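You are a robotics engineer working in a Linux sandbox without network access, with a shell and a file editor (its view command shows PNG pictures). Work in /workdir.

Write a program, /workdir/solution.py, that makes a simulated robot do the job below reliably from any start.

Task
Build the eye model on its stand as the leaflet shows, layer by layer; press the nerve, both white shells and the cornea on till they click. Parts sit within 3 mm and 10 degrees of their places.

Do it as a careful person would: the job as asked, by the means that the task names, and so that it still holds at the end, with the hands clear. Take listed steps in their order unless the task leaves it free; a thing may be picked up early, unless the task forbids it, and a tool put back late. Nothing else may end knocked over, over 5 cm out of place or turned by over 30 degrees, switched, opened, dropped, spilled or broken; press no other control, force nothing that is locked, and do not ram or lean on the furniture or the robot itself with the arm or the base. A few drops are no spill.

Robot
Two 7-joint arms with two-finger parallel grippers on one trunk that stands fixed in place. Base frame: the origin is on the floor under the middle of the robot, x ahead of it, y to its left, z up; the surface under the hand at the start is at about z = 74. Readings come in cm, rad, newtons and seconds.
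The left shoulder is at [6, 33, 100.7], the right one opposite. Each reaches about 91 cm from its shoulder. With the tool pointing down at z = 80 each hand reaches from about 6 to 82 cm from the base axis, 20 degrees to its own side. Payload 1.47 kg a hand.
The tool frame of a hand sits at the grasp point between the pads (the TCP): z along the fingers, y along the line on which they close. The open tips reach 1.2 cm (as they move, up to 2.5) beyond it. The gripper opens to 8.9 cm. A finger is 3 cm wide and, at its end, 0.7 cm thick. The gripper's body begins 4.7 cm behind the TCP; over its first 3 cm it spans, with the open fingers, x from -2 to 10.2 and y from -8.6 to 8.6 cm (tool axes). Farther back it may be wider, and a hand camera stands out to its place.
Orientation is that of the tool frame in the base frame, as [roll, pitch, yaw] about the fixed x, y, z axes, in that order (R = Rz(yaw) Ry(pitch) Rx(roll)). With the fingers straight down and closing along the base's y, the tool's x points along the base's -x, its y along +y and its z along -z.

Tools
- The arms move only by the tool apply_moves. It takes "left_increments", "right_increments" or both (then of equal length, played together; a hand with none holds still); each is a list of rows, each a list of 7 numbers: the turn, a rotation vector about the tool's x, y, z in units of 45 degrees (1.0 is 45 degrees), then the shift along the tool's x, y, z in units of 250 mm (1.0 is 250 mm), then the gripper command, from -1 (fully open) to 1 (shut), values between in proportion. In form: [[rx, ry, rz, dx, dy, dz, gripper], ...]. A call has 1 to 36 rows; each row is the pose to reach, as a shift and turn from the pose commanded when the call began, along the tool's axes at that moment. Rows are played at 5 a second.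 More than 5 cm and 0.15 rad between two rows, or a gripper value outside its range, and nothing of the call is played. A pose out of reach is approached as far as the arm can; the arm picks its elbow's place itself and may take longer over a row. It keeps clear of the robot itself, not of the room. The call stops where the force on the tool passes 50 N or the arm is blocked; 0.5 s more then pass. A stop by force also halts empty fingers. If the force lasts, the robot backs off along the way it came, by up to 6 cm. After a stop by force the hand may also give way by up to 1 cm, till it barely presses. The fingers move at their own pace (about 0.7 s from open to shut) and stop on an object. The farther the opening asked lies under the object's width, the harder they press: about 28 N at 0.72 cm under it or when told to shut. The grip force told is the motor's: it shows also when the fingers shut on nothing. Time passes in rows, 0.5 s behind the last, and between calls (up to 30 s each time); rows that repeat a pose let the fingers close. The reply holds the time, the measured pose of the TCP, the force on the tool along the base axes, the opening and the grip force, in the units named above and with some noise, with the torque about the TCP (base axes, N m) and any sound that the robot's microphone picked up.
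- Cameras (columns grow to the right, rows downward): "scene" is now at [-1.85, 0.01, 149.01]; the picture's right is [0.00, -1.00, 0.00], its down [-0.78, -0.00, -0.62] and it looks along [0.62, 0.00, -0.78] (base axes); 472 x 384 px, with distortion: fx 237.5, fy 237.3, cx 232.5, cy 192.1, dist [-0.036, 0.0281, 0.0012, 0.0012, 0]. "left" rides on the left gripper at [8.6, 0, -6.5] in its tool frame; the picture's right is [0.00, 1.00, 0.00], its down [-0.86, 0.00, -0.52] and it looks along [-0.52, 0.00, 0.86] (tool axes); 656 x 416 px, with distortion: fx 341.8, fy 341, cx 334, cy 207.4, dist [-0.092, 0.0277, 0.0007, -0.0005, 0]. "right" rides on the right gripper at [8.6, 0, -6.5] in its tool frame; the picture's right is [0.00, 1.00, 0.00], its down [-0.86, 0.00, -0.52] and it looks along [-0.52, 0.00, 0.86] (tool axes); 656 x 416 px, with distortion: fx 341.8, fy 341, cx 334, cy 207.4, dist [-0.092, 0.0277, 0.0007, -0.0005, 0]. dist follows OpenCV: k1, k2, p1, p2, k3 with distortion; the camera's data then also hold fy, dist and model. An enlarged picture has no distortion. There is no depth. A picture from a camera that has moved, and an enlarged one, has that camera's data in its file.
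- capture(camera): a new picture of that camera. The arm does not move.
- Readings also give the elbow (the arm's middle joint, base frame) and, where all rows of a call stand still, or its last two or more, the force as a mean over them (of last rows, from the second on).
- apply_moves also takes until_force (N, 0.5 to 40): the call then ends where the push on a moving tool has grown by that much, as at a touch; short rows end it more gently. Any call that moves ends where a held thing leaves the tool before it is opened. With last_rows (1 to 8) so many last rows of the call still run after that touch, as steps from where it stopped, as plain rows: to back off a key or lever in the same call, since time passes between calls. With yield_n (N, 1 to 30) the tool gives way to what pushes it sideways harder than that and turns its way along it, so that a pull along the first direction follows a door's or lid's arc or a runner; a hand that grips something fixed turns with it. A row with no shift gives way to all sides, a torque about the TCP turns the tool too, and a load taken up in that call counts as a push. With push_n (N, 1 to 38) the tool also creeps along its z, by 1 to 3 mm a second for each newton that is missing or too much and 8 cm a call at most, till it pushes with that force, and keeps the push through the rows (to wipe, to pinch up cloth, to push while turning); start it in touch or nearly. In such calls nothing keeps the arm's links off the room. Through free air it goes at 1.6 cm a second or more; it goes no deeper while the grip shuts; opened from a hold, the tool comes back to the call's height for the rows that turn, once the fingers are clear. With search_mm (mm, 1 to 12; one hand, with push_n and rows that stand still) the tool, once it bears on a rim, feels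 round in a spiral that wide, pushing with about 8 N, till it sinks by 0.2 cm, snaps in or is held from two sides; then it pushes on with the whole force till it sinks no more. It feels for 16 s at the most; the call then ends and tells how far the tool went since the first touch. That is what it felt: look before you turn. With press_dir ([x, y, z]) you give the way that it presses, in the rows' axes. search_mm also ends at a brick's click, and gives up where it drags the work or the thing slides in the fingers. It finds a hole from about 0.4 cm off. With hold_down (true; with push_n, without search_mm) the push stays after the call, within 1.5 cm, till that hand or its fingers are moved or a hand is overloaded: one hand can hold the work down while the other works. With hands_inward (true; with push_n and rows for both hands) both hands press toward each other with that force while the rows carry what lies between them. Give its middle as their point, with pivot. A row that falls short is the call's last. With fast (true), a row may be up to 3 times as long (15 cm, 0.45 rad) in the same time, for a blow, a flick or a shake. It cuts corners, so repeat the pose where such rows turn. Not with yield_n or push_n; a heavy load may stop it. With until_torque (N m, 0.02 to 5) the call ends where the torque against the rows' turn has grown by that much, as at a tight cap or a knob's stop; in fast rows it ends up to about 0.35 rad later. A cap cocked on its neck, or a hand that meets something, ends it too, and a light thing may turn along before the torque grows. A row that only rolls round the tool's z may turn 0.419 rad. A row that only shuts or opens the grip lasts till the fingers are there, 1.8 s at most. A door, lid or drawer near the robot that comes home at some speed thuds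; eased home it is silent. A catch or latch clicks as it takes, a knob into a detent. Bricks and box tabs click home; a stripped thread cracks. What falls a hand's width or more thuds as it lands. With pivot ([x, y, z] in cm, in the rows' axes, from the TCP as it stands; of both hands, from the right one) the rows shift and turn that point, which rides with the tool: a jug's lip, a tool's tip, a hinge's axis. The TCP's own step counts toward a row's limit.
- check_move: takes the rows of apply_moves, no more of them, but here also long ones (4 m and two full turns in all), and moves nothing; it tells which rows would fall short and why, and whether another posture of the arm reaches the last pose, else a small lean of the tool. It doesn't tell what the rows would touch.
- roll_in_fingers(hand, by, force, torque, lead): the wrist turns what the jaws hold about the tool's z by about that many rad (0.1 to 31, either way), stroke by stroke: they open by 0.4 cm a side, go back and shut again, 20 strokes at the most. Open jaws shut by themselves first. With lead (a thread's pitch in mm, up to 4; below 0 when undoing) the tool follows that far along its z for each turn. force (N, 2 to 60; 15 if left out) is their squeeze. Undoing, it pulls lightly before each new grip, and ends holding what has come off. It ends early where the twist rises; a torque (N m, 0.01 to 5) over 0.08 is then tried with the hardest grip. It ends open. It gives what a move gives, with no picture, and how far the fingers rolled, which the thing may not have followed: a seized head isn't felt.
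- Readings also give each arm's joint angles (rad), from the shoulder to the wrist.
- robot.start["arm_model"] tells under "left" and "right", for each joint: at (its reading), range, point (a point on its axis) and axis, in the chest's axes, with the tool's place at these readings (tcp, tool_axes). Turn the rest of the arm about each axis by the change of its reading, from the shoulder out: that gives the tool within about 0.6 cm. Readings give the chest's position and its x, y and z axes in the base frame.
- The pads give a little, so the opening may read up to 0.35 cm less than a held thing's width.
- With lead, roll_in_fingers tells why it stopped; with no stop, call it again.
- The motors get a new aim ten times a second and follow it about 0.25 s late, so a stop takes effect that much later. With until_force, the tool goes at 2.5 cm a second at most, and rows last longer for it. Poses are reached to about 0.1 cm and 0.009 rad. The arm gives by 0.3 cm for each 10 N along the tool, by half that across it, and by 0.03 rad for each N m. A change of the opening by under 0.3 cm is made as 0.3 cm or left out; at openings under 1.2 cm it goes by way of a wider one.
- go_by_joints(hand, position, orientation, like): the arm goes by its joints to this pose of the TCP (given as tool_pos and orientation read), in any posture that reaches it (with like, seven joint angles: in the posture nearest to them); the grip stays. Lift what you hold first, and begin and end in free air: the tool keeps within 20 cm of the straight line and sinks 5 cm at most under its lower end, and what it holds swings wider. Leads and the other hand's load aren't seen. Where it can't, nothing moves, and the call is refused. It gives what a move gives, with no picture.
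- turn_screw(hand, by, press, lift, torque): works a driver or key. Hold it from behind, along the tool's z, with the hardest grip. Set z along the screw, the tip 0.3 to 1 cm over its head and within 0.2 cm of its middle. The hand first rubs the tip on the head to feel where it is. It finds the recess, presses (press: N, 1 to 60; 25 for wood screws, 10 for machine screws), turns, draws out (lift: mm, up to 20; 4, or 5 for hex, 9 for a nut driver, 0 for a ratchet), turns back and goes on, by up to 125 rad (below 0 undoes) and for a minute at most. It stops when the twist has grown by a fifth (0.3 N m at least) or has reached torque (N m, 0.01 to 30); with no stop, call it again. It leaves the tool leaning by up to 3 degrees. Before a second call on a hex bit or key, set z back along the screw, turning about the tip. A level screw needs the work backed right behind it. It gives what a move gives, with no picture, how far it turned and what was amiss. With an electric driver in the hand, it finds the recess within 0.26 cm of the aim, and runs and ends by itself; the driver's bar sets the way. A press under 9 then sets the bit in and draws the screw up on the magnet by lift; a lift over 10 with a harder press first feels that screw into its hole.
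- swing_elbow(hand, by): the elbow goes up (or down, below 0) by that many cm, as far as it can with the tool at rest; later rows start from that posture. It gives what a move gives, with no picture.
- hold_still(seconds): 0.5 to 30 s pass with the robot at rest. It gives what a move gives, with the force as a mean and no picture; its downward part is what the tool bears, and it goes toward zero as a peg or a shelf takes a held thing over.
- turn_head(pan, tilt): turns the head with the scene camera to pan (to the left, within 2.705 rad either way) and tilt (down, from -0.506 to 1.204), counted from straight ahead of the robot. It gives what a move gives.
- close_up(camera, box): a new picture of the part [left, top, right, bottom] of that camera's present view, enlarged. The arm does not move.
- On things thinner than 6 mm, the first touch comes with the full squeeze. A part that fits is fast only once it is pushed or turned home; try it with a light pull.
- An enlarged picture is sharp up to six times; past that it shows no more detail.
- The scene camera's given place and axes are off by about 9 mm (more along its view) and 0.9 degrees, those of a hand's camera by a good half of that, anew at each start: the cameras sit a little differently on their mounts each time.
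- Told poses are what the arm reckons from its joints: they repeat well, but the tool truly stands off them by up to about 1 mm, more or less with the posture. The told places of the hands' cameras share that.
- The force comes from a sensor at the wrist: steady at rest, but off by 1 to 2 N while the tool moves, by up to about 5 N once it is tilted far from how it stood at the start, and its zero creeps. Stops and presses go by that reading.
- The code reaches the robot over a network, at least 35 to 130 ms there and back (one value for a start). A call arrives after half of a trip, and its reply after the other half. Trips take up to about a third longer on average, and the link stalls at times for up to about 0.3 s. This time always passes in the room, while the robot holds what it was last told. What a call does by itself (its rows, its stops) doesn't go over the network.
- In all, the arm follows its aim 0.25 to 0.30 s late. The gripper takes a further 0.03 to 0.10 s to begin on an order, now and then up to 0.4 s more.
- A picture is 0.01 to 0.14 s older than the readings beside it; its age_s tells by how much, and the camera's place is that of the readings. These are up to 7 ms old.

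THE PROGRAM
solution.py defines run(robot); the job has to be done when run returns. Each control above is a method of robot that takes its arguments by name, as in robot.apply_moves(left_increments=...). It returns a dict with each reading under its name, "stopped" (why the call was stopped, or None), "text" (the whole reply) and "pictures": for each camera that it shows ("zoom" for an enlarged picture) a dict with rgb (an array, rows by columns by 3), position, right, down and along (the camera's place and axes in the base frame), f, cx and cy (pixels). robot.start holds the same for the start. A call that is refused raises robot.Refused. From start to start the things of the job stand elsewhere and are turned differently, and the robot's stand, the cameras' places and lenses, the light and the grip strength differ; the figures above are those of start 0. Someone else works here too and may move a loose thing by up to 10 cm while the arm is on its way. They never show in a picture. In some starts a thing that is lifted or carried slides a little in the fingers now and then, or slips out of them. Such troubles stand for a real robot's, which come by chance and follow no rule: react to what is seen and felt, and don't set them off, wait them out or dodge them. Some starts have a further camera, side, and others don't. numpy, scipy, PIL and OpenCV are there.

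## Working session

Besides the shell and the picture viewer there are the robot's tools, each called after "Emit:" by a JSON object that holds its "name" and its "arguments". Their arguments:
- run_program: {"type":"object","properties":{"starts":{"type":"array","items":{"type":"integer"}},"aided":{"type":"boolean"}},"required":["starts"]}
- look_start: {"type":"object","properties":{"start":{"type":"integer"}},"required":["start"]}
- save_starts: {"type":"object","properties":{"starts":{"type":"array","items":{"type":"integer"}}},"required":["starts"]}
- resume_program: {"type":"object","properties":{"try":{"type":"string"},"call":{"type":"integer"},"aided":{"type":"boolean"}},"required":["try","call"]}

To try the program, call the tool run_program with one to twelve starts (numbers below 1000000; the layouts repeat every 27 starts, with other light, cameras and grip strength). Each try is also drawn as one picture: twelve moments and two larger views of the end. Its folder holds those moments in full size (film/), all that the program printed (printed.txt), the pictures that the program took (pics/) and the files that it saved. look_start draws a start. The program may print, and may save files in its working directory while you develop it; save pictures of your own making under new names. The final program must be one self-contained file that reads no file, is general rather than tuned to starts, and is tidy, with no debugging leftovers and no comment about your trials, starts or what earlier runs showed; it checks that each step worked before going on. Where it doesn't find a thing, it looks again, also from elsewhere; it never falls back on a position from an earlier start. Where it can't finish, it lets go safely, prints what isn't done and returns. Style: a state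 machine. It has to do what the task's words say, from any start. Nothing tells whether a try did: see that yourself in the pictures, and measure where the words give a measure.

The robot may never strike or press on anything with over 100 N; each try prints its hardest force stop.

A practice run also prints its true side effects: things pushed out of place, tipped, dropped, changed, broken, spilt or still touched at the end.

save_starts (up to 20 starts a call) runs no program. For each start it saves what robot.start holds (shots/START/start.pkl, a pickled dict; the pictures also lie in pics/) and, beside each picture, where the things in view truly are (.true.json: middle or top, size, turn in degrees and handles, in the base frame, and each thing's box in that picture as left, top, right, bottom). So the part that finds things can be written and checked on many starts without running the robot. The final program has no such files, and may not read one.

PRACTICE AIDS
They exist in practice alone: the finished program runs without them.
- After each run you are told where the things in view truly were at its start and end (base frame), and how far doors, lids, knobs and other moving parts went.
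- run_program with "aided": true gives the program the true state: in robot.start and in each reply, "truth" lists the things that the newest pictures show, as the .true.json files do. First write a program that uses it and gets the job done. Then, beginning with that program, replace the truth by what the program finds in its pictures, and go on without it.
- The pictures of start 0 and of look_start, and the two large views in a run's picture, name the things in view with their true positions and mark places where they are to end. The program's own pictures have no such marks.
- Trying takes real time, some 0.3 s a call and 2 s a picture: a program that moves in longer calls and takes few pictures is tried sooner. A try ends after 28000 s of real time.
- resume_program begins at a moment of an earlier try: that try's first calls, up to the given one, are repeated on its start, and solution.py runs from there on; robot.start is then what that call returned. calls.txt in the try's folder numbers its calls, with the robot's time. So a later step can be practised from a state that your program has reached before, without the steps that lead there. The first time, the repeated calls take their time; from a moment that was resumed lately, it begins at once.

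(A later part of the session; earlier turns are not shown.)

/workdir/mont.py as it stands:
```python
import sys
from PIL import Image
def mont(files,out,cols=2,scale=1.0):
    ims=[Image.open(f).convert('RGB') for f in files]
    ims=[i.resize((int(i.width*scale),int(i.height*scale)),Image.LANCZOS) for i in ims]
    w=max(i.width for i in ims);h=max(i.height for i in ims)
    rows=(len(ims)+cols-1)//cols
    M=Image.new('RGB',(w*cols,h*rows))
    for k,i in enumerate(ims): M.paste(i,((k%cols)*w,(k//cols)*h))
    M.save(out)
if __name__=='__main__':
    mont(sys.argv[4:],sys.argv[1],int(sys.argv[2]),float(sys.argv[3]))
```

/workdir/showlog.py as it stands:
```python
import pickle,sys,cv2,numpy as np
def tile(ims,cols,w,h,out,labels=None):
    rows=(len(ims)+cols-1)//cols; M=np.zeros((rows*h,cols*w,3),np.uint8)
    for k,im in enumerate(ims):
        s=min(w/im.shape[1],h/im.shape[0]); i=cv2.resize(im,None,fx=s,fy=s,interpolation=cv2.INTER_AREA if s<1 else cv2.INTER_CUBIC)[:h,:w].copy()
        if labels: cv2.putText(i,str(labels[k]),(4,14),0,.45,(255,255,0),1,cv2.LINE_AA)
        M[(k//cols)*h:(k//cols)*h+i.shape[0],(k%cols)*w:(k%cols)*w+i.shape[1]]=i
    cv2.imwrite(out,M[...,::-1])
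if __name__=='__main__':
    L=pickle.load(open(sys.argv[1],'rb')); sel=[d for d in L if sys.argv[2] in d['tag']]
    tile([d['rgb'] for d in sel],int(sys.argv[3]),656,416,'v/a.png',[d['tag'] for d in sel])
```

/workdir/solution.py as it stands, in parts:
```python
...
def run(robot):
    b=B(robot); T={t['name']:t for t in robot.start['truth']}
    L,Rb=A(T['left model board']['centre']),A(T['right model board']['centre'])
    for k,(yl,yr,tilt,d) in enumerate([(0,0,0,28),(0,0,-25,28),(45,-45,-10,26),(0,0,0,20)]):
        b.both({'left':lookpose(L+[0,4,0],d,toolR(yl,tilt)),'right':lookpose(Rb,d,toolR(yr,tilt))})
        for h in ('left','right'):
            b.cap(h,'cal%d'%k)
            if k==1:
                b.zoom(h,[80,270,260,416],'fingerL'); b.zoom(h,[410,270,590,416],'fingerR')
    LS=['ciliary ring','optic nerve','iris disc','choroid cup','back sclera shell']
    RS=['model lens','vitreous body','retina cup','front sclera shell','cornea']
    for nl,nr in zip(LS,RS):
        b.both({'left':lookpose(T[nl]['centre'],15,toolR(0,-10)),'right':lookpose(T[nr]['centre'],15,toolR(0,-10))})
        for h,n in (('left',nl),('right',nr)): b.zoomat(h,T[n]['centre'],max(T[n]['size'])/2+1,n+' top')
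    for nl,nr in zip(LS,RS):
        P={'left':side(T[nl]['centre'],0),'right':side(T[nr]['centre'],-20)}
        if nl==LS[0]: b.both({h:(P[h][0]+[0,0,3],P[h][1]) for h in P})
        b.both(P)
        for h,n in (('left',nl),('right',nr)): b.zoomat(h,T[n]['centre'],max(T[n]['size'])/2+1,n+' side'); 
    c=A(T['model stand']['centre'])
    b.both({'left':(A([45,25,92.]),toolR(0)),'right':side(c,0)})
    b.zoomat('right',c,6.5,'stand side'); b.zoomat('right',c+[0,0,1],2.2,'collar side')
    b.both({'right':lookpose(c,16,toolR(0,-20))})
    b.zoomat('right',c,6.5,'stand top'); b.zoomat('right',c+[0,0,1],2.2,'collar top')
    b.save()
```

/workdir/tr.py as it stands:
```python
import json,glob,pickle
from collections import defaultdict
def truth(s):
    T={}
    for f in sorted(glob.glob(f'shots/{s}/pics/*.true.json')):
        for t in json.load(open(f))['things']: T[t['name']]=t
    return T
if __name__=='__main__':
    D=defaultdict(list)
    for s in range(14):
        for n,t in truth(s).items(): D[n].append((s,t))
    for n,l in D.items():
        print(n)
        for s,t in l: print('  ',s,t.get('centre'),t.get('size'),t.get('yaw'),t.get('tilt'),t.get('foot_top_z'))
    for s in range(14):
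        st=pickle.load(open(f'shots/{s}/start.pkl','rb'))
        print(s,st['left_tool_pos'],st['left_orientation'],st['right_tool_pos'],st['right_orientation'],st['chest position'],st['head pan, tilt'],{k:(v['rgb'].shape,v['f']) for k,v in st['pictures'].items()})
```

View /workdir/v/a.png

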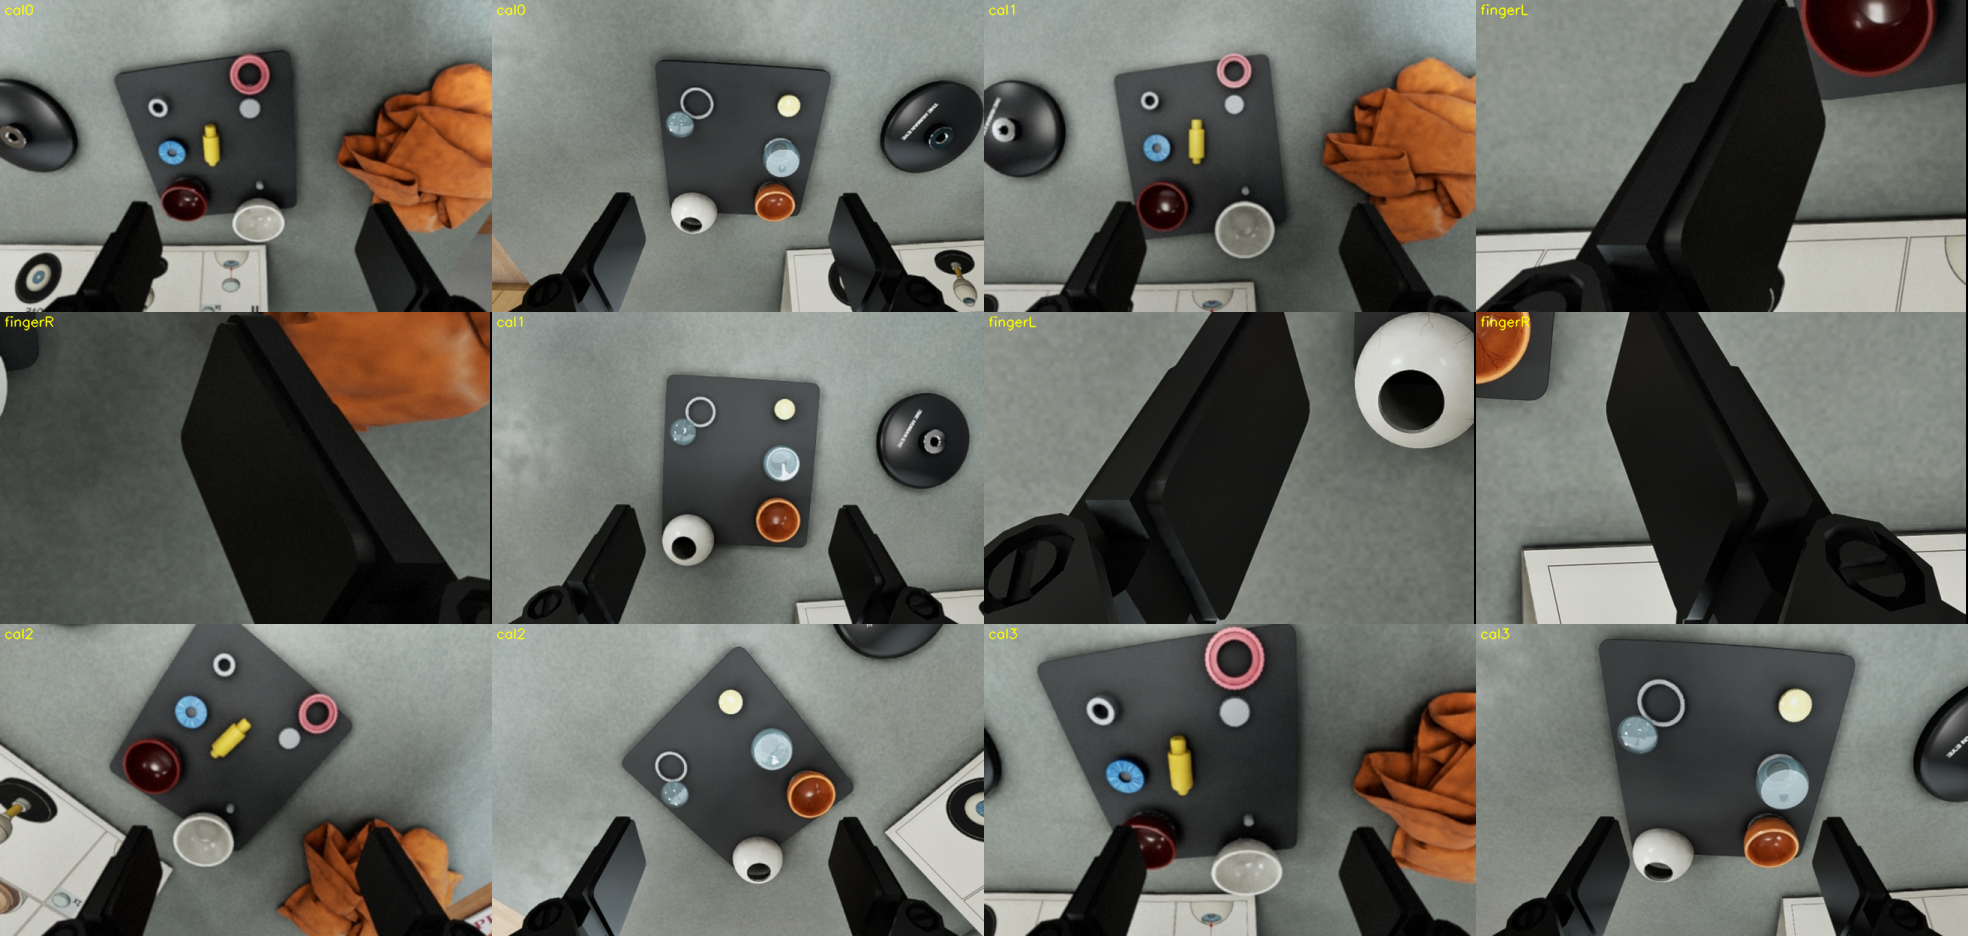

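```bash
cd /workdir
cat > src/10_geometry.py <<'EOF'
import cv2
import numpy as np
from scipy.spatial.transform import Rotation

# ---------------------------------------------------------------- geometry (cm, base frame)

X, Y, UP = np.eye(3)
HANDS = ("left", "right")


def vec(*values):
    return np.array(values, float)


def norm(v):
    return float(np.linalg.norm(v))


def unit(v):
    return v / np.maximum(np.linalg.norm(v, axis=-1, keepdims=True), 1e-12)


def rotation(rotvec):
    return cv2.Rodrigues(np.asarray(rotvec, float))[0]


def rotvec(matrix):
    return Rotation.from_matrix(matrix).as_rotvec()


def turn(axis, degrees):
    return rotation(unit(axis) * np.radians(degrees))


def angle(a, b):
    return float(np.degrees(np.arccos(np.clip(unit(a) @ unit(b), -1, 1))))


def square_to(v, axis):
    """The unit vector along what is left of v across the axis."""
    rest = v - axis * (v @ axis)
    if norm(rest) < 1e-6:
        rest = np.cross(axis, X if abs(axis[0]) < 0.9 else Y)
    return unit(rest)


def swing(a, b):
    """The least rotation that takes direction a to direction b."""
    return turn(np.cross(a, square_to(b, a)), angle(a, b))


def frame_on(axis, towards=X):
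    """Axes (as columns) with z along the axis and x on the given side."""
    x = square_to(towards, axis)
    return np.column_stack([x, np.cross(axis, x), axis])


def level(v):
    return vec(v[0], v[1], 0)


EOF
cat > src/20_shapes.py <<'EOF'
# ---------------------------------------------------------------- shapes of the kit

ARC, SOFT = "arc", "soft"


class Shape:
    """A body of revolution. Its section is a run of (radius, height) corners from the bottom
    centre outward, up and back in. ARC joins two corners by a sphere about the axis; a corner
    after SOFT shows no edge."""

    CELL = 0.02

    def __init__(self, *section):
        self.rims, self.cones, self.spheres, outline = [], [], [], []
        arc = soft = False
        for item in section:
            if item in (ARC, SOFT):
                arc, soft = arc or item == ARC, soft or item == SOFT
                continue
            r, z = item
            if outline:
                r0, z0 = outline[-1]
                if arc:
                    middle = (r * r + z * z - r0 * r0 - z0 * z0) / (2 * (z - z0))
                    radius = np.hypot(r, z - middle)
                    if z > z0:
                        self.spheres.append((radius, middle, z0, z))
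                    steps = np.linspace(np.arctan2(z0 - middle, r0), np.arctan2(z - middle, r), 16)
                    outline += [(radius * np.cos(a), middle + radius * np.sin(a)) for a in steps[1:-1]]
                elif z > z0:
                    self.cones.append((r0, z0, r, z))
            if r > 0 and not soft:
                self.rims.append((r, z))
            outline.append((r, z))
            arc = soft = False
        self.outline = np.array(outline)
        self.radius, self.height = self.outline.max(0)
        self.outline -= (0, self.height / 2)
        self.reach = float(np.hypot(*self.outline.T).max())
        self.depth = self._depth_map()

    def _depth_map(self):
        """Signed distance from the surface (negative inside), over radius and height."""
        size = int((self.reach + 0.5) / self.CELL)
        mask = np.zeros((2 * size + 1, 2 * size + 1), np.uint8)
        polygon = np.vstack([self.outline, self.outline[::-1] * (-1, 1)]) / self.CELL + size
        cv2.fillPoly(mask, [np.round(polygon * 16).astype(np.int32)], 1, shift=4)
        outside = cv2.distanceTransform(1 - mask, cv2.DIST_L2, 5)
        return (outside - cv2.distanceTransform(mask, cv2.DIST_L2, 5))[:, size:] * self.CELL

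    def distance(self, r, z):
        """Signed distance of points given by radius and by height over the middle."""
        size = self.depth.shape[1] - 1
        edge = size * self.CELL
        r_in, z_in = np.minimum(r, edge), np.clip(z, -edge, edge)
        near = self.depth[(z_in / self.CELL + size + 0.5).astype(int), (r_in / self.CELL + 0.5).astype(int)]
        return np.where((r > edge) | (np.abs(z) > edge), np.maximum(near, np.hypot(r, z) - self.reach), near)

    def edges(self, eye, spacing):
        """Points and tangents of the rims and outlines, in own axes, for an eye at (x, 0, z)."""
        points, tangents, low = [], [], vec(0, 0, self.height / 2)
        eye = eye + low

        def circle(centre, radius, u, v):
            a = np.linspace(0, 2 * np.pi, max(8, int(2 * np.pi * radius / spacing)), endpoint=False)[:, None]
            return centre + radius * (np.cos(a) * u + np.sin(a) * v), np.cos(a) * v - np.sin(a) * u

        for r, z in self.rims:
            p, t = circle(UP * z, r, X, Y)
            points.append(p)
            tangents.append(t)
        for radius, middle, z0, z1 in self.spheres:
            sight = eye - UP * middle
            sine = min(radius / norm(sight), 0.99)
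            p, t = circle(UP * middle + unit(sight) * radius * sine, radius * np.sqrt(1 - sine ** 2),
                          Y, np.cross(unit(sight), Y))
            keep = (p[:, 2] > z0) & (p[:, 2] < z1)
            points.append(p[keep])
            tangents.append(t[keep])
        for r0, z0, r1, z1 in self.cones:
            cosine = (r0 + (r1 - r0) * (eye[2] - z0) / (z1 - z0)) / max(eye[0], 1e-6)
            count = int(np.hypot(r1 - r0, z1 - z0) / spacing)
            if abs(cosine) < 1 and count:
                for side in (-1, 1):
                    out = vec(cosine, side * np.sqrt(1 - cosine ** 2), 0)
                    a, b = out * r0 + UP * z0, out * r1 + UP * z1
                    points.append(a + (b - a) * (np.arange(count)[:, None] + 0.5) / count)
                    tangents.append(np.tile(unit(b - a), (count, 1)))
        return np.vstack(points) - low, np.vstack(tangents)


SHAPES = {
    "stand": Shape((0, 0), SOFT, (5.6, 0), SOFT, (5.6, 1.0), SOFT, (5.3, 1.2), SOFT, (1.3, 1.3), (1.3, 2.4), (0.66, 2.4),
                   SOFT, (0.53, 2.27), SOFT, (0.53, 1.3), (0, 1.3)),
    "nerve": Shape((0, 0), (0.42, 0), SOFT, (0.5, 0.08), (0.5, 1.1), (0.8, 1.1), (0.8, 4.05), (0.4, 4.05), SOFT, (0.4, 4.5), (0.32, 4.6), (0, 4.6)),
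    "back shell": Shape((0, 0), (0.875, 0), (0.875, 0.58), ARC, (2.95, 3.4), (2.65, 3.4), ARC, SOFT, (1.1, 1.0), (0, 1.0)),
    "choroid": Shape((0, 0), SOFT, (1.0, 0), ARC, SOFT, (2.6, 2.4), (2.6, 2.7), (2.35, 2.7), SOFT, (2.35, 2.4), ARC, SOFT, (1.0, 0.27), (0, 0.27)),
    "retina": Shape((0, 0), SOFT, (0.94, 0), ARC, SOFT, (2.3, 2.1), (2.3, 2.7), (2.05, 2.7), SOFT, (2.05, 2.1), ARC, SOFT, (0.9, 0.27), (0, 0.27)),
    "vitreous": Shape((0, 0), SOFT, (0.8, 0), ARC, (1.63, 2.7), SOFT, (1.1, 2.7), ARC, (0, 2.45)),
    "lens": Shape((0, 0), ARC, (1.05, 0.25), (1.05, 0.65), ARC, (0, 0.9)),
    "ring": Shape((0, 0.001), (1.12, 0), (1.72, 0), (1.72, 0.9), (1.47, 0.9), (1.47, 0.6), (1.12, 0.6), SOFT, (1.12, 0.002), (0, 0.002)),
    "iris": Shape((0, 0.001), (0.5, 0), (1.375, 0), (1.375, 0.4), (0.5, 0.4), SOFT, (0.5, 0.002), (0, 0.002)),
    "front shell": Shape((0, 2.281), (1.37, 2.27), ARC, (2.65, 0), (2.95, 0), ARC, (1.37, 2.61), SOFT, (1.37, 2.28), (0, 2.28)),
    "cornea": Shape((0, 0), (1.3, 0), SOFT, (1.3, 0.3), (1.45, 0.3), (1.45, 0.65), ARC, (0, 1.35)),
}


class Body:
    """A shape somewhere: the middle of its height and the direction of its top."""

    def __init__(self, name, centre, axis=UP):
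        self.name, self.shape = name, SHAPES[name]
        self.centre, self.axis = np.array(centre, float), unit(np.array(axis, float))

    def moved(self, rotate, shift):
        return Body(self.name, rotate @ self.centre + shift, rotate @ self.axis)

    def at_height(self, z):
        """The point of the axis that lies z over the body's bottom."""
        return self.centre + self.axis * (z - self.shape.height / 2)

    def tilt(self):
        return angle(self.axis, UP)

    def lowest(self):
        r, z = self.shape.outline.T
        return self.centre[2] + float(np.min(z * self.axis[2] - r * np.hypot(*self.axis[:2])))

    def distance(self, points):
        offset = points - self.centre
        z = offset @ self.axis
        return self.shape.distance(np.sqrt(np.maximum((offset ** 2).sum(-1) - z * z, 0)), z)

    def hides(self, points, eye, margin=0.0):
        """Which of the points the body covers for that eye."""
        rays = unit(eye - points)
        nearest = ((self.centre - points) * rays).sum(1, keepdims=True)
        steps = nearest + np.arange(-self.shape.reach, self.shape.reach, 0.1)
        gap = self.distance(points[:, None] + steps[..., None] * rays[:, None])
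        return ((gap < margin - 0.03) & (steps > 0.05)).any(1)

    def edges(self, eye, spacing):
        """Points and tangents of the edges that the eye sees."""
        axes = frame_on(self.axis, eye - self.centre)
        points, tangents = self.shape.edges((eye - self.centre) @ axes, spacing)
        points, tangents = self.centre + points @ axes.T, tangents @ axes.T
        seen = ~self.hides(points, eye)
        return points[seen], tangents[seen]


EOF
cat > dev0.py <<'EOF'
exec(open('/workdir/src/10_geometry.py').read()); exec(open('/workdir/src/20_shapes.py').read())
import pickle
from showlog import tile
np.set_printoptions(suppress=True,linewidth=200,precision=3)
NAMES={'model stand':'stand','choroid cup':'choroid','retina cup':'retina','vitreous body':'vitreous','model lens':'lens','ciliary ring':'ring','iris disc':'iris','optic nerve':'nerve','back sclera shell':'back shell','front sclera shell':'front shell','cornea':'cornea'}
class V:
    def __init__(s,d,m=np.zeros(6)):
        s.d=d; s.rgb=d['rgb']; R=np.column_stack([d['right'],d['down'],d['along']]); u,_,vt=np.linalg.svd(R); s.R0=u@vt
        s.f=vec(d['f'],d.get('fy',d['f'])); s.c=vec(d['cx'],d['cy']); s.dist=d.get('dist'); s.set(m); s.off=np.zeros(3)
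        s.img=cv2.GaussianBlur(np.log(s.rgb.astype(np.float32)+25),(0,0),.8)
    def set(s,m,off=0): s.R=s.R0@rotation(m[3:]); s.eye=s.d['position']+s.R0@m[:3]+off
    def project(s,P):
        q=(P-s.eye)@s.R; x=q[...,:2]/q[...,2:]
        if s.dist is not None:
            k1,k2,p1,p2,_=s.dist; r2=(x*x).sum(-1,keepdims=True); xy=x[...,:1]*x[...,1:]
            x=x*(1+k1*r2+k2*r2*r2)+np.concatenate([2*p1*xy+p2*(r2+2*x[...,:1]**2),p1*(r2+2*x[...,1:]**2)+2*p2*xy],-1)
        return x*s.f+s.c
    def match(s,P,T,reach):
        N=unit(np.cross(T,P-s.eye)); t=np.linspace(-reach,reach,33)
        uv=s.project(P[:,None]+t[:,None]*N[:,None]).astype(np.float32)
        h,w=s.rgb.shape[:2]; ok=((uv>1)&(uv<(w-2,h-2))).all((1,2))
        pr=cv2.remap(s.img,uv[...,0],uv[...,1],cv2.INTER_LINEAR)
        g=np.linalg.norm(pr[:,2:]-pr[:,:-2],axis=2); tt=t[1:-1]
        pk=(g[:,1:-1]>=g[:,2:])&(g[:,1:-1]>g[:,:-2]); sc=np.where(pk,g[:,1:-1]*np.exp(-2*(tt[1:-1]/reach)**2),0)
        i=sc.argmax(1)+1; k=np.arange(len(P)); a,b,c=g[k,i-1],g[k,i],g[k,i+1]
        off=tt[i]+(t[1]-t[0])*np.clip(.5*(a-c)/np.minimum(a-2*b+c,-1e-9),-1,1)
        px=np.linalg.norm(uv[:,2]-uv[:,0],axis=1); st=b/px
        return N,off,np.where(ok&(sc.max(1)>0),st/(st+.05),0)
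def tbody(t,flip=False):
    y,tl=np.radians(t['yaw']),np.radians(t['tilt'])
    return Body(NAMES[t['name']],t['centre'],UP if t['tilt']==0 else vec(np.cos(y)*np.sin(tl),np.sin(y)*np.sin(tl),np.cos(tl)))
def draw(v,bodies,k=1):
    im=cv2.resize(v.rgb,None,fx=k,fy=k,interpolation=cv2.INTER_CUBIC)
    for b in bodies:
        P,T=b.edges(v.eye,.12)
        for u in (v.project(P)+.5)*k-.5: cv2.circle(im,(int(u[0]*16),int(u[1]*16)),14,(0,255,0),-1,cv2.LINE_AA,4)
    return im
EOF
cat > ba.py <<'EOF'
from dev0 import *
import sys
from tr import truth
def run(logf,s,verbose=True):
    L=pickle.load(open(logf,'rb')); T=truth(s)
    B={NAMES[n]:tbody(t) for n,t in T.items() if n in NAMES and t['tilt'] in (0,90)}
    if s==6: del B['nerve']
    else: B['nerve'].axis=unit(vec(1,.03,0))
    M={'left':np.zeros(6),'right':np.zeros(6)}
    views=[]
    for d in L:
        if 'finger' in d['tag']: continue
        v=V(d); v.hand=d['hand']; v.tag=d['tag']; v.off=np.zeros(3); v.key=tuple(d['read'][v.hand+'_tool_pos'])
        if 'cal' in d['tag']: v.names=[n for n in B if (n in('iris','ring','choroid','nerve','back shell'))==(v.hand=='left') and n not in('stand','cornea','vitreous')]
        else:
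            n=' '.join(d['tag'].split()[:-1]); n={'stand':'stand','collar':'stand'}.get(n) or NAMES[n]; v.names=[n] if n in B else []
        if v.names: views.append(v)
    names=list(B); keys=sorted({v.key for v in views}); n=12+6*len(names)+3*len(keys); OFF=np.zeros((len(keys),3))
    B0={k:Body(k,b.centre,b.axis) for k,b in B.items()}
    for it,reach in enumerate([.9,.9,.7,.6,.5,.4,.3,.3,.2,.2,.15,.12,.1,.1,.1,.1]):
        H=np.zeros((n,n)); g=np.zeros(n); res=[]
        for v in views:
            ki=keys.index(v.key); v.set(M[v.hand],OFF[ki]); v.res={}
            for nm in v.names:
                b=B[nm]; P,Tn=b.edges(v.eye,.12); N,off,w=v.match(P,Tn,max(reach,.25 if 'cal' in v.tag else 0))
                v.res[nm]=(P,N,off,w)
                sg=max(reach/4,.02); w=w/(1+(off/sg)**2)/sg**2*(.2 if 'cal' in v.tag else 1)
                J=np.zeros((len(P),n)); i=12+6*names.index(nm); J[:,i:i+3]=N; J[:,i+3:i+6]=np.cross(P-b.centre,N)
                j=0 if v.hand=='left' else 6; J[:,j:j+3]=-N@v.R0; J[:,j+3:j+6]=-np.cross(P-v.eye,N)@v.R0
                j=12+6*len(names)+3*ki; J[:,j:j+3]=-N
                H+=J.T@(J*w[:,None]); g+=J.T@(w*off); res.append(np.abs(off[w>0]))
        pr=np.zeros(n); cur=np.zeros(n); pr[:12]=[.5]*3+[.01]*3+[.5]*3+[.01]*3; cur[:12]=np.r_[M['left'],M['right']]
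        for k,nm in enumerate(names):
            i=12+6*k; pr[i:i+6]=([.002]*3+[.0001]*3) if reach>.25 else [.05,.05,.05]+[.02 if nm=='nerve' else .001]*3
            cur[i:i+3]=B[nm].centre-B0[nm].centre; cur[i+3:i+6]=np.cross(B0[nm].axis,B[nm].axis)
        pr[12+6*len(names):]=.001 if reach>.15 else .004; cur[12+6*len(names):]=OFF.ravel()
        x=np.linalg.solve(H+np.diag(1/pr**2),g-cur/pr**2)
        M['left']+=x[:6]; M['right']+=x[6:12]; OFF+=x[12+6*len(names):].reshape(-1,3)
        for k,nm in enumerate(names):
            i=12+6*k; B[nm]=Body(nm,B[nm].centre+x[i:i+3],rotation(x[i+3:i+6])@B[nm].axis)
    print('median res',np.median(np.concatenate(res)))
    for h in M: print(h,M[h][:3],np.degrees(M[h][3:]))
    for nm in names: print(nm,B[nm].centre,B[nm].centre-B0[nm].centre,'low %.2f'%B[nm].lowest())
    print('off',np.abs(OFF).max(0),OFF.std(0))
    return views,B,M
if __name__=='__main__':
    views,B,M=run('runs/004_start8/log.pkl',8)
    for t in ('top','side'):
        vs=[v for v in views if t in v.tag]; tile([draw(v,[B[n] for n in v.names]) for v in vs],3,656,416,f'v/{t}.png',[v.tag for v in vs])
EOF
python3 ba.py
```

```text
median res 0.02130227922461927
left [-0.464  0.15   0.132] [-0.644  0.244 -0.571]
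right [ 0.225  0.779 -0.704] [0.149 0.308 0.045]
stand [58.179 -7.475 75.217] [-0.021 -0.075  0.017] low 74.01
choroid [66.092 10.199 76.158] [-0.008 -0.001 -0.042] low 74.81
retina [ 66.616 -25.018  76.166] [ 0.016 -0.118 -0.034] low 74.82
vitreous [ 60.671 -24.704  76.19 ] [-0.029 -0.104 -0.01 ] low 74.84
lens [ 54.937 -24.302  76.111] [-0.063 -0.002  0.111] low 75.66
ring [52.106 17.489 75.238] [ 0.006 -0.011 -0.062] low 74.78
iris [60.187  9.404 75.761] [-0.013  0.004 -0.039] low 75.56
nerve [59.493 13.573 75.501] [-0.007 -0.027 -0.099] low 74.68
back shell [68.301 18.643 76.462] [ 0.001  0.043 -0.038] low 74.76
front shell [ 69.629 -34.995  76.13 ] [-0.071 -0.095  0.03 ] low 74.82
cornea [ 57.311 -35.246  75.571] [ 0.011 -0.046  0.071] low 74.90
off [0.007 0.009 0.005] [0.003 0.005 0.002]
```

View /workdir/v/side.png

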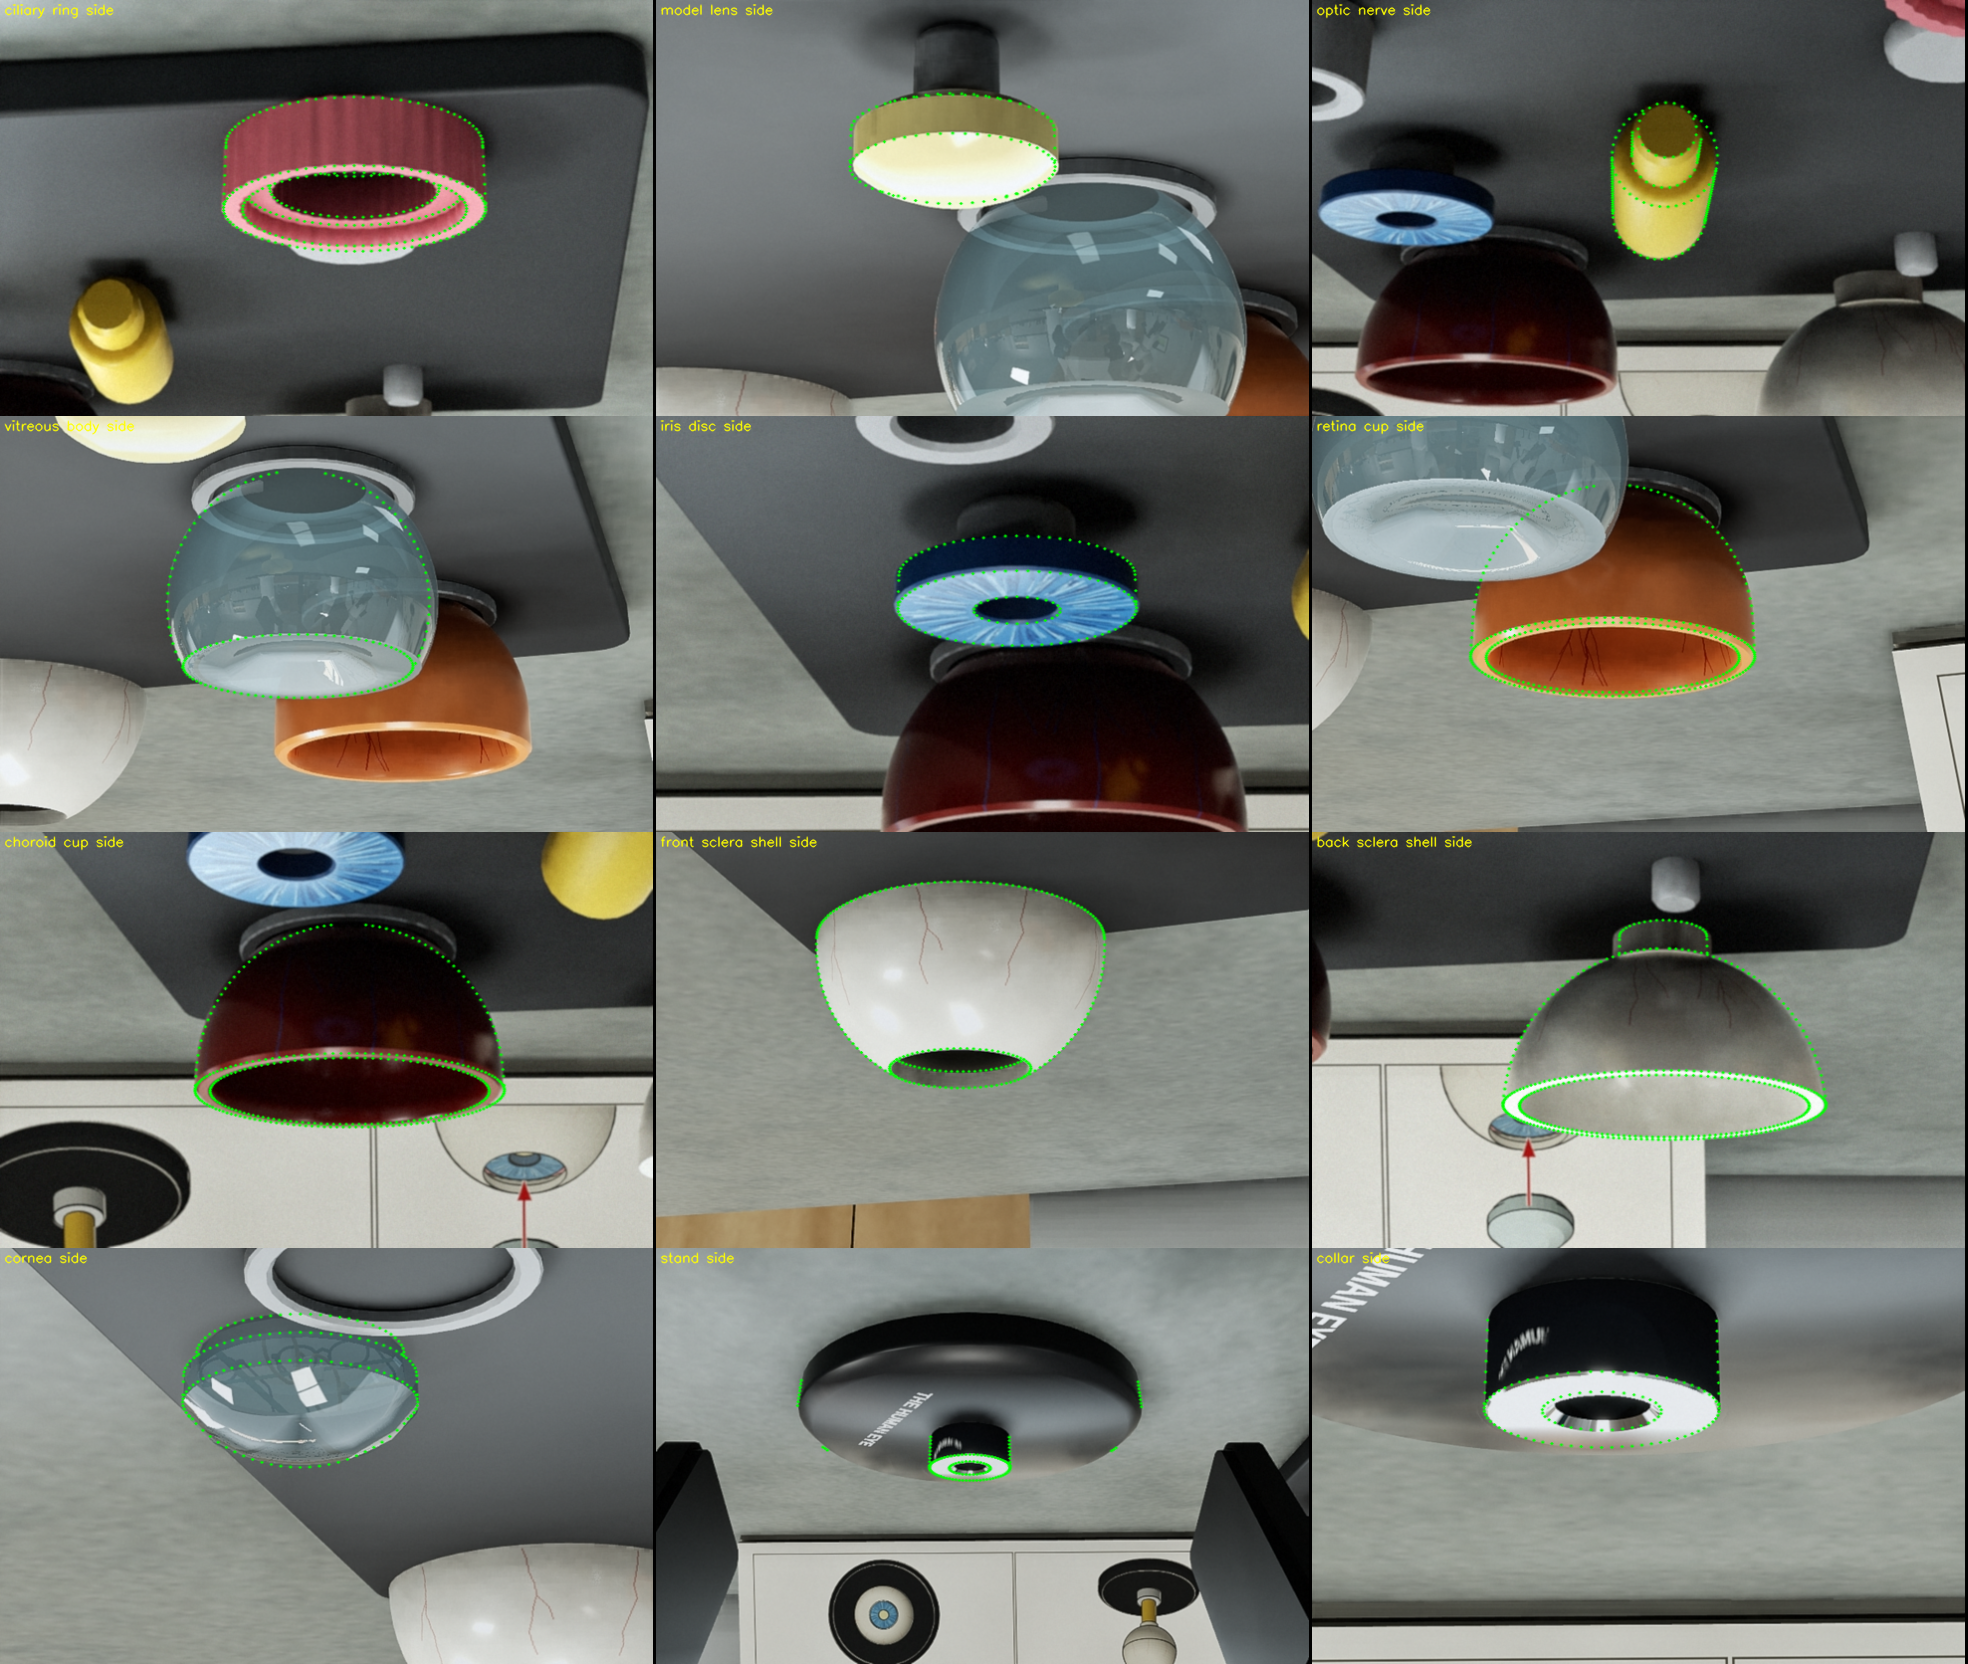

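```bash
cd /workdir; sed -i 's/s.img=cv2.GaussianBlur(np.log(s.rgb.astype(np.float32)+25),(0,0),.8)/s.img=cv2.GaussianBlur(s.rgb.astype(np.float32)\/80,(0,0),.8)/' dev0.py
python3 - <<'EOF'
import re
p='/workdir/src/20_shapes.py'; s=open(p).read()
s=s.replace('Shape((0, 0), SOFT, (5.6, 0), SOFT, (5.6, 1.0), SOFT, (5.3, 1.2), SOFT, (1.3, 1.3), (1.3, 2.4), (0.66, 2.4),','Shape((0, 0), (5.6, 0), (5.6, 0.95), (5.35, 1.2), SOFT, (1.3, 1.2), (1.3, 2.4), (0.64, 2.4),')
open(p,'w').write(s)
EOF
cat > ba2.py <<'EOF'
from ba import *
allv={}
for s in (8,6):
    views,B,M=run(f'runs/004_start{s}/log.pkl',s)
    pickle.dump(M,open(f'M{s}.pkl','wb'))
    for v in views:
        if 'cal' in v.tag: continue
        for nm,(P,N,off,w) in v.res.items():
            b=B[nm]; d=P-b.at_height(0); z=d@b.axis; rad=d-z[:,None]*b.axis; r=np.linalg.norm(rad,axis=1)
            allv.setdefault(nm,[]).append(np.column_stack([r,z,(N*unit(rad)).sum(1),N@b.axis,off,w]))
    if s==8:
        vs=[v for v in views if 'top' in v.tag]; tile([draw(v,[B[n] for n in v.names]) for v in vs],3,656,416,f'v/top.png',[v.tag for v in vs])
def fit(J,off,w):
    x=np.zeros(J.shape[1])
    for _ in range(10):
        ww=w/(1+((off-J@x)/.015)**2); x=np.linalg.solve(J.T@(J*ww[:,None])+np.eye(len(x))*.1,J.T@(ww*off))
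    return x,np.median(np.abs(off-J@x))
for nm,l in allv.items():
    D=np.vstack(l); sh=SHAPES[nm]; used=np.zeros(len(D),bool); print(nm)
    for r,z in sh.rims:
        k=(np.abs(D[:,0]-r)<1e-4)&(np.abs(D[:,1]-z)<1e-4); used|=k
        if k.sum()>5: x,e=fit(D[k,2:4],D[k,4],D[k,5]); print('   rim',(r,z),'->',(r,z)+x,'n',k.sum(),'e %.3f w %.2f'%(e,D[k,5].mean()))
    for R,m,z0,z1 in sh.spheres:
        k=~used&(np.abs(np.hypot(D[:,0],D[:,1]-m)-R)<1e-4); used|=k
        if k.sum()>5: x,e=fit(np.column_stack([(D[k,2]*D[k,0]+D[k,3]*(D[k,1]-m))/R,D[k,3]]),D[k,4],D[k,5]); print('   sph',vec(R,m),'->',(R,m)+x,'n',k.sum(),'e %.3f'%e)
    for r0,z0,r1,z1 in sh.cones:
        k=~used&(D[:,1]>z0)&(D[:,1]<z1)&(np.abs(D[:,0]-r0)<.2)
        if k.sum()>3: x,e=fit(D[k,2:3],D[k,4],D[k,5]); print('   cone',(r0,z0,r1,z1),'dr',x,'n',k.sum(),'e %.3f'%e)
EOF
python3 ba2.py
```

```text
median res 0.018785505555570126
left [-0.474  0.156  0.112] [-0.617  0.259 -0.535]
right [ 0.25   0.806 -0.766] [0.242 0.264 0.018]
stand [58.197 -7.46  75.208] [-0.003 -0.06   0.008] low 74.00
choroid [66.086 10.192 76.163] [-0.014 -0.008 -0.037] low 74.81
retina [ 66.606 -25.002  76.187] [ 0.006 -0.102 -0.013] low 74.84
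vitreous [ 60.67  -24.696  76.194] [-0.03  -0.096 -0.006] low 74.84
lens [ 54.924 -24.287  76.124] [-0.076  0.013  0.124] low 75.67
ring [52.105 17.482 75.24 ] [ 0.005 -0.018 -0.06 ] low 74.78
iris [60.182  9.397 75.761] [-0.018 -0.003 -0.039] low 75.56
nerve [59.498 13.567 75.494] [-0.002 -0.033 -0.106] low 74.67
back shell [68.303 18.637 76.461] [ 0.003  0.037 -0.039] low 74.76
front shell [ 69.621 -34.987  76.147] [-0.079 -0.087  0.047] low 74.84
cornea [ 57.305 -35.232  75.578] [ 0.005 -0.032  0.078] low 74.90
off [0.008 0.012 0.009] [0.003 0.006 0.004]
median res 0.015796772713656537
left [-0.067  0.052  1.25 ] [-0.427 -0.319 -0.882]
right [-0.466 -0.334 -0.094] [-0.533  0.176 -0.113]
stand [61.174 -9.138 75.165] [ 0.074  0.062 -0.035] low 73.95
retina [ 68.163 -24.654  76.178] [ 0.063  0.046 -0.022] low 74.83
vitreous [ 62.219 -23.421  76.202] [0.019 0.079 0.002] low 74.85
lens [ 56.719 -22.252  76.046] [0.119 0.048 0.046] low 75.60
iris [61.909  8.628 75.819] [0.009 0.028 0.019] low 75.62
front shell [ 64.259 -33.124  76.115] [0.059 0.076 0.015] low 74.81
cornea [ 53.862 -27.704  75.51 ] [0.062 0.096 0.01 ] low 74.84
off [0.005 0.008 0.009] [0.002 0.004 0.003]
ring
   cone (1.72, 0, 1.72, 0.9) dr [0.017] n 112 e 0.009
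lens
   sph [2.33 2.33] -> [2.322 2.327] n 22 e 0.006
   sph [ 2.33 -1.43] -> [ 2.344 -1.412] n 31 e 0.016
   cone (1.05, 0.25, 1.05, 0.65) dr [0.005] n 194 e 0.008
nerve
   cone (0.42, 0, 0.5, 0.08) dr [-0.014] n 42 e 0.008
   cone (0.5, 0.08, 0.5, 1.1) dr [0.007] n 32 e 0.003
   cone (0.8, 1.1, 0.8, 4.05) dr [-0.012] n 162 e 0.005
vitreous
   sph [1.9   1.724] -> [1.949 1.723] n 9 e 0.006
iris
   cone (1.375, 0, 1.375, 0.4) dr [-0.017] n 156 e 0.020
retina
   sph [2.3   2.099] -> [2.303 2.129] n 13 e 0.003
   cone (2.3, 2.1, 2.3, 2.7) dr [-0.009] n 279 e 0.009
choroid
   cone (2.6, 2.4, 2.6, 2.7) dr [0.002] n 8 e 0.004
front shell
   rim (1.37, 2.27) -> [1.346 2.305] n 6 e 0.003 w 0.95
   rim (2.95, 0) -> [ 2.951 -0.016] n 15 e 0.002 w 0.96
   rim (1.37, 2.61) -> [1.344 2.62 ] n 11 e 0.003 w 0.92
   sph [ 2.95  -0.003] -> [ 2.953 -0.007] n 56 e 0.009
back shell
   sph [2.95  3.397] -> [2.942 3.405] n 58 e 0.005
   cone (0.875, 0, 0.875, 0.58) dr [0.038] n 29 e 0.016
cornea
   rim (1.45, 0.65) -> [1.458 0.677] n 7 e 0.005 w 0.80
   cone (1.3, 0, 1.3, 0.3) dr [0.012] n 103 e 0.010
   cone (1.45, 0.3, 1.45, 0.65) dr [0.008] n 201 e 0.011
stand
   cone (5.6, 0, 5.6, 0.95) dr [-0.009] n 1554 e 0.075
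   cone (5.6, 0.95, 5.35, 1.2) dr [-0.013] n 508 e 0.071
   cone (1.3, 1.2, 1.3, 2.4) dr [0.006] n 588 e 0.010
```

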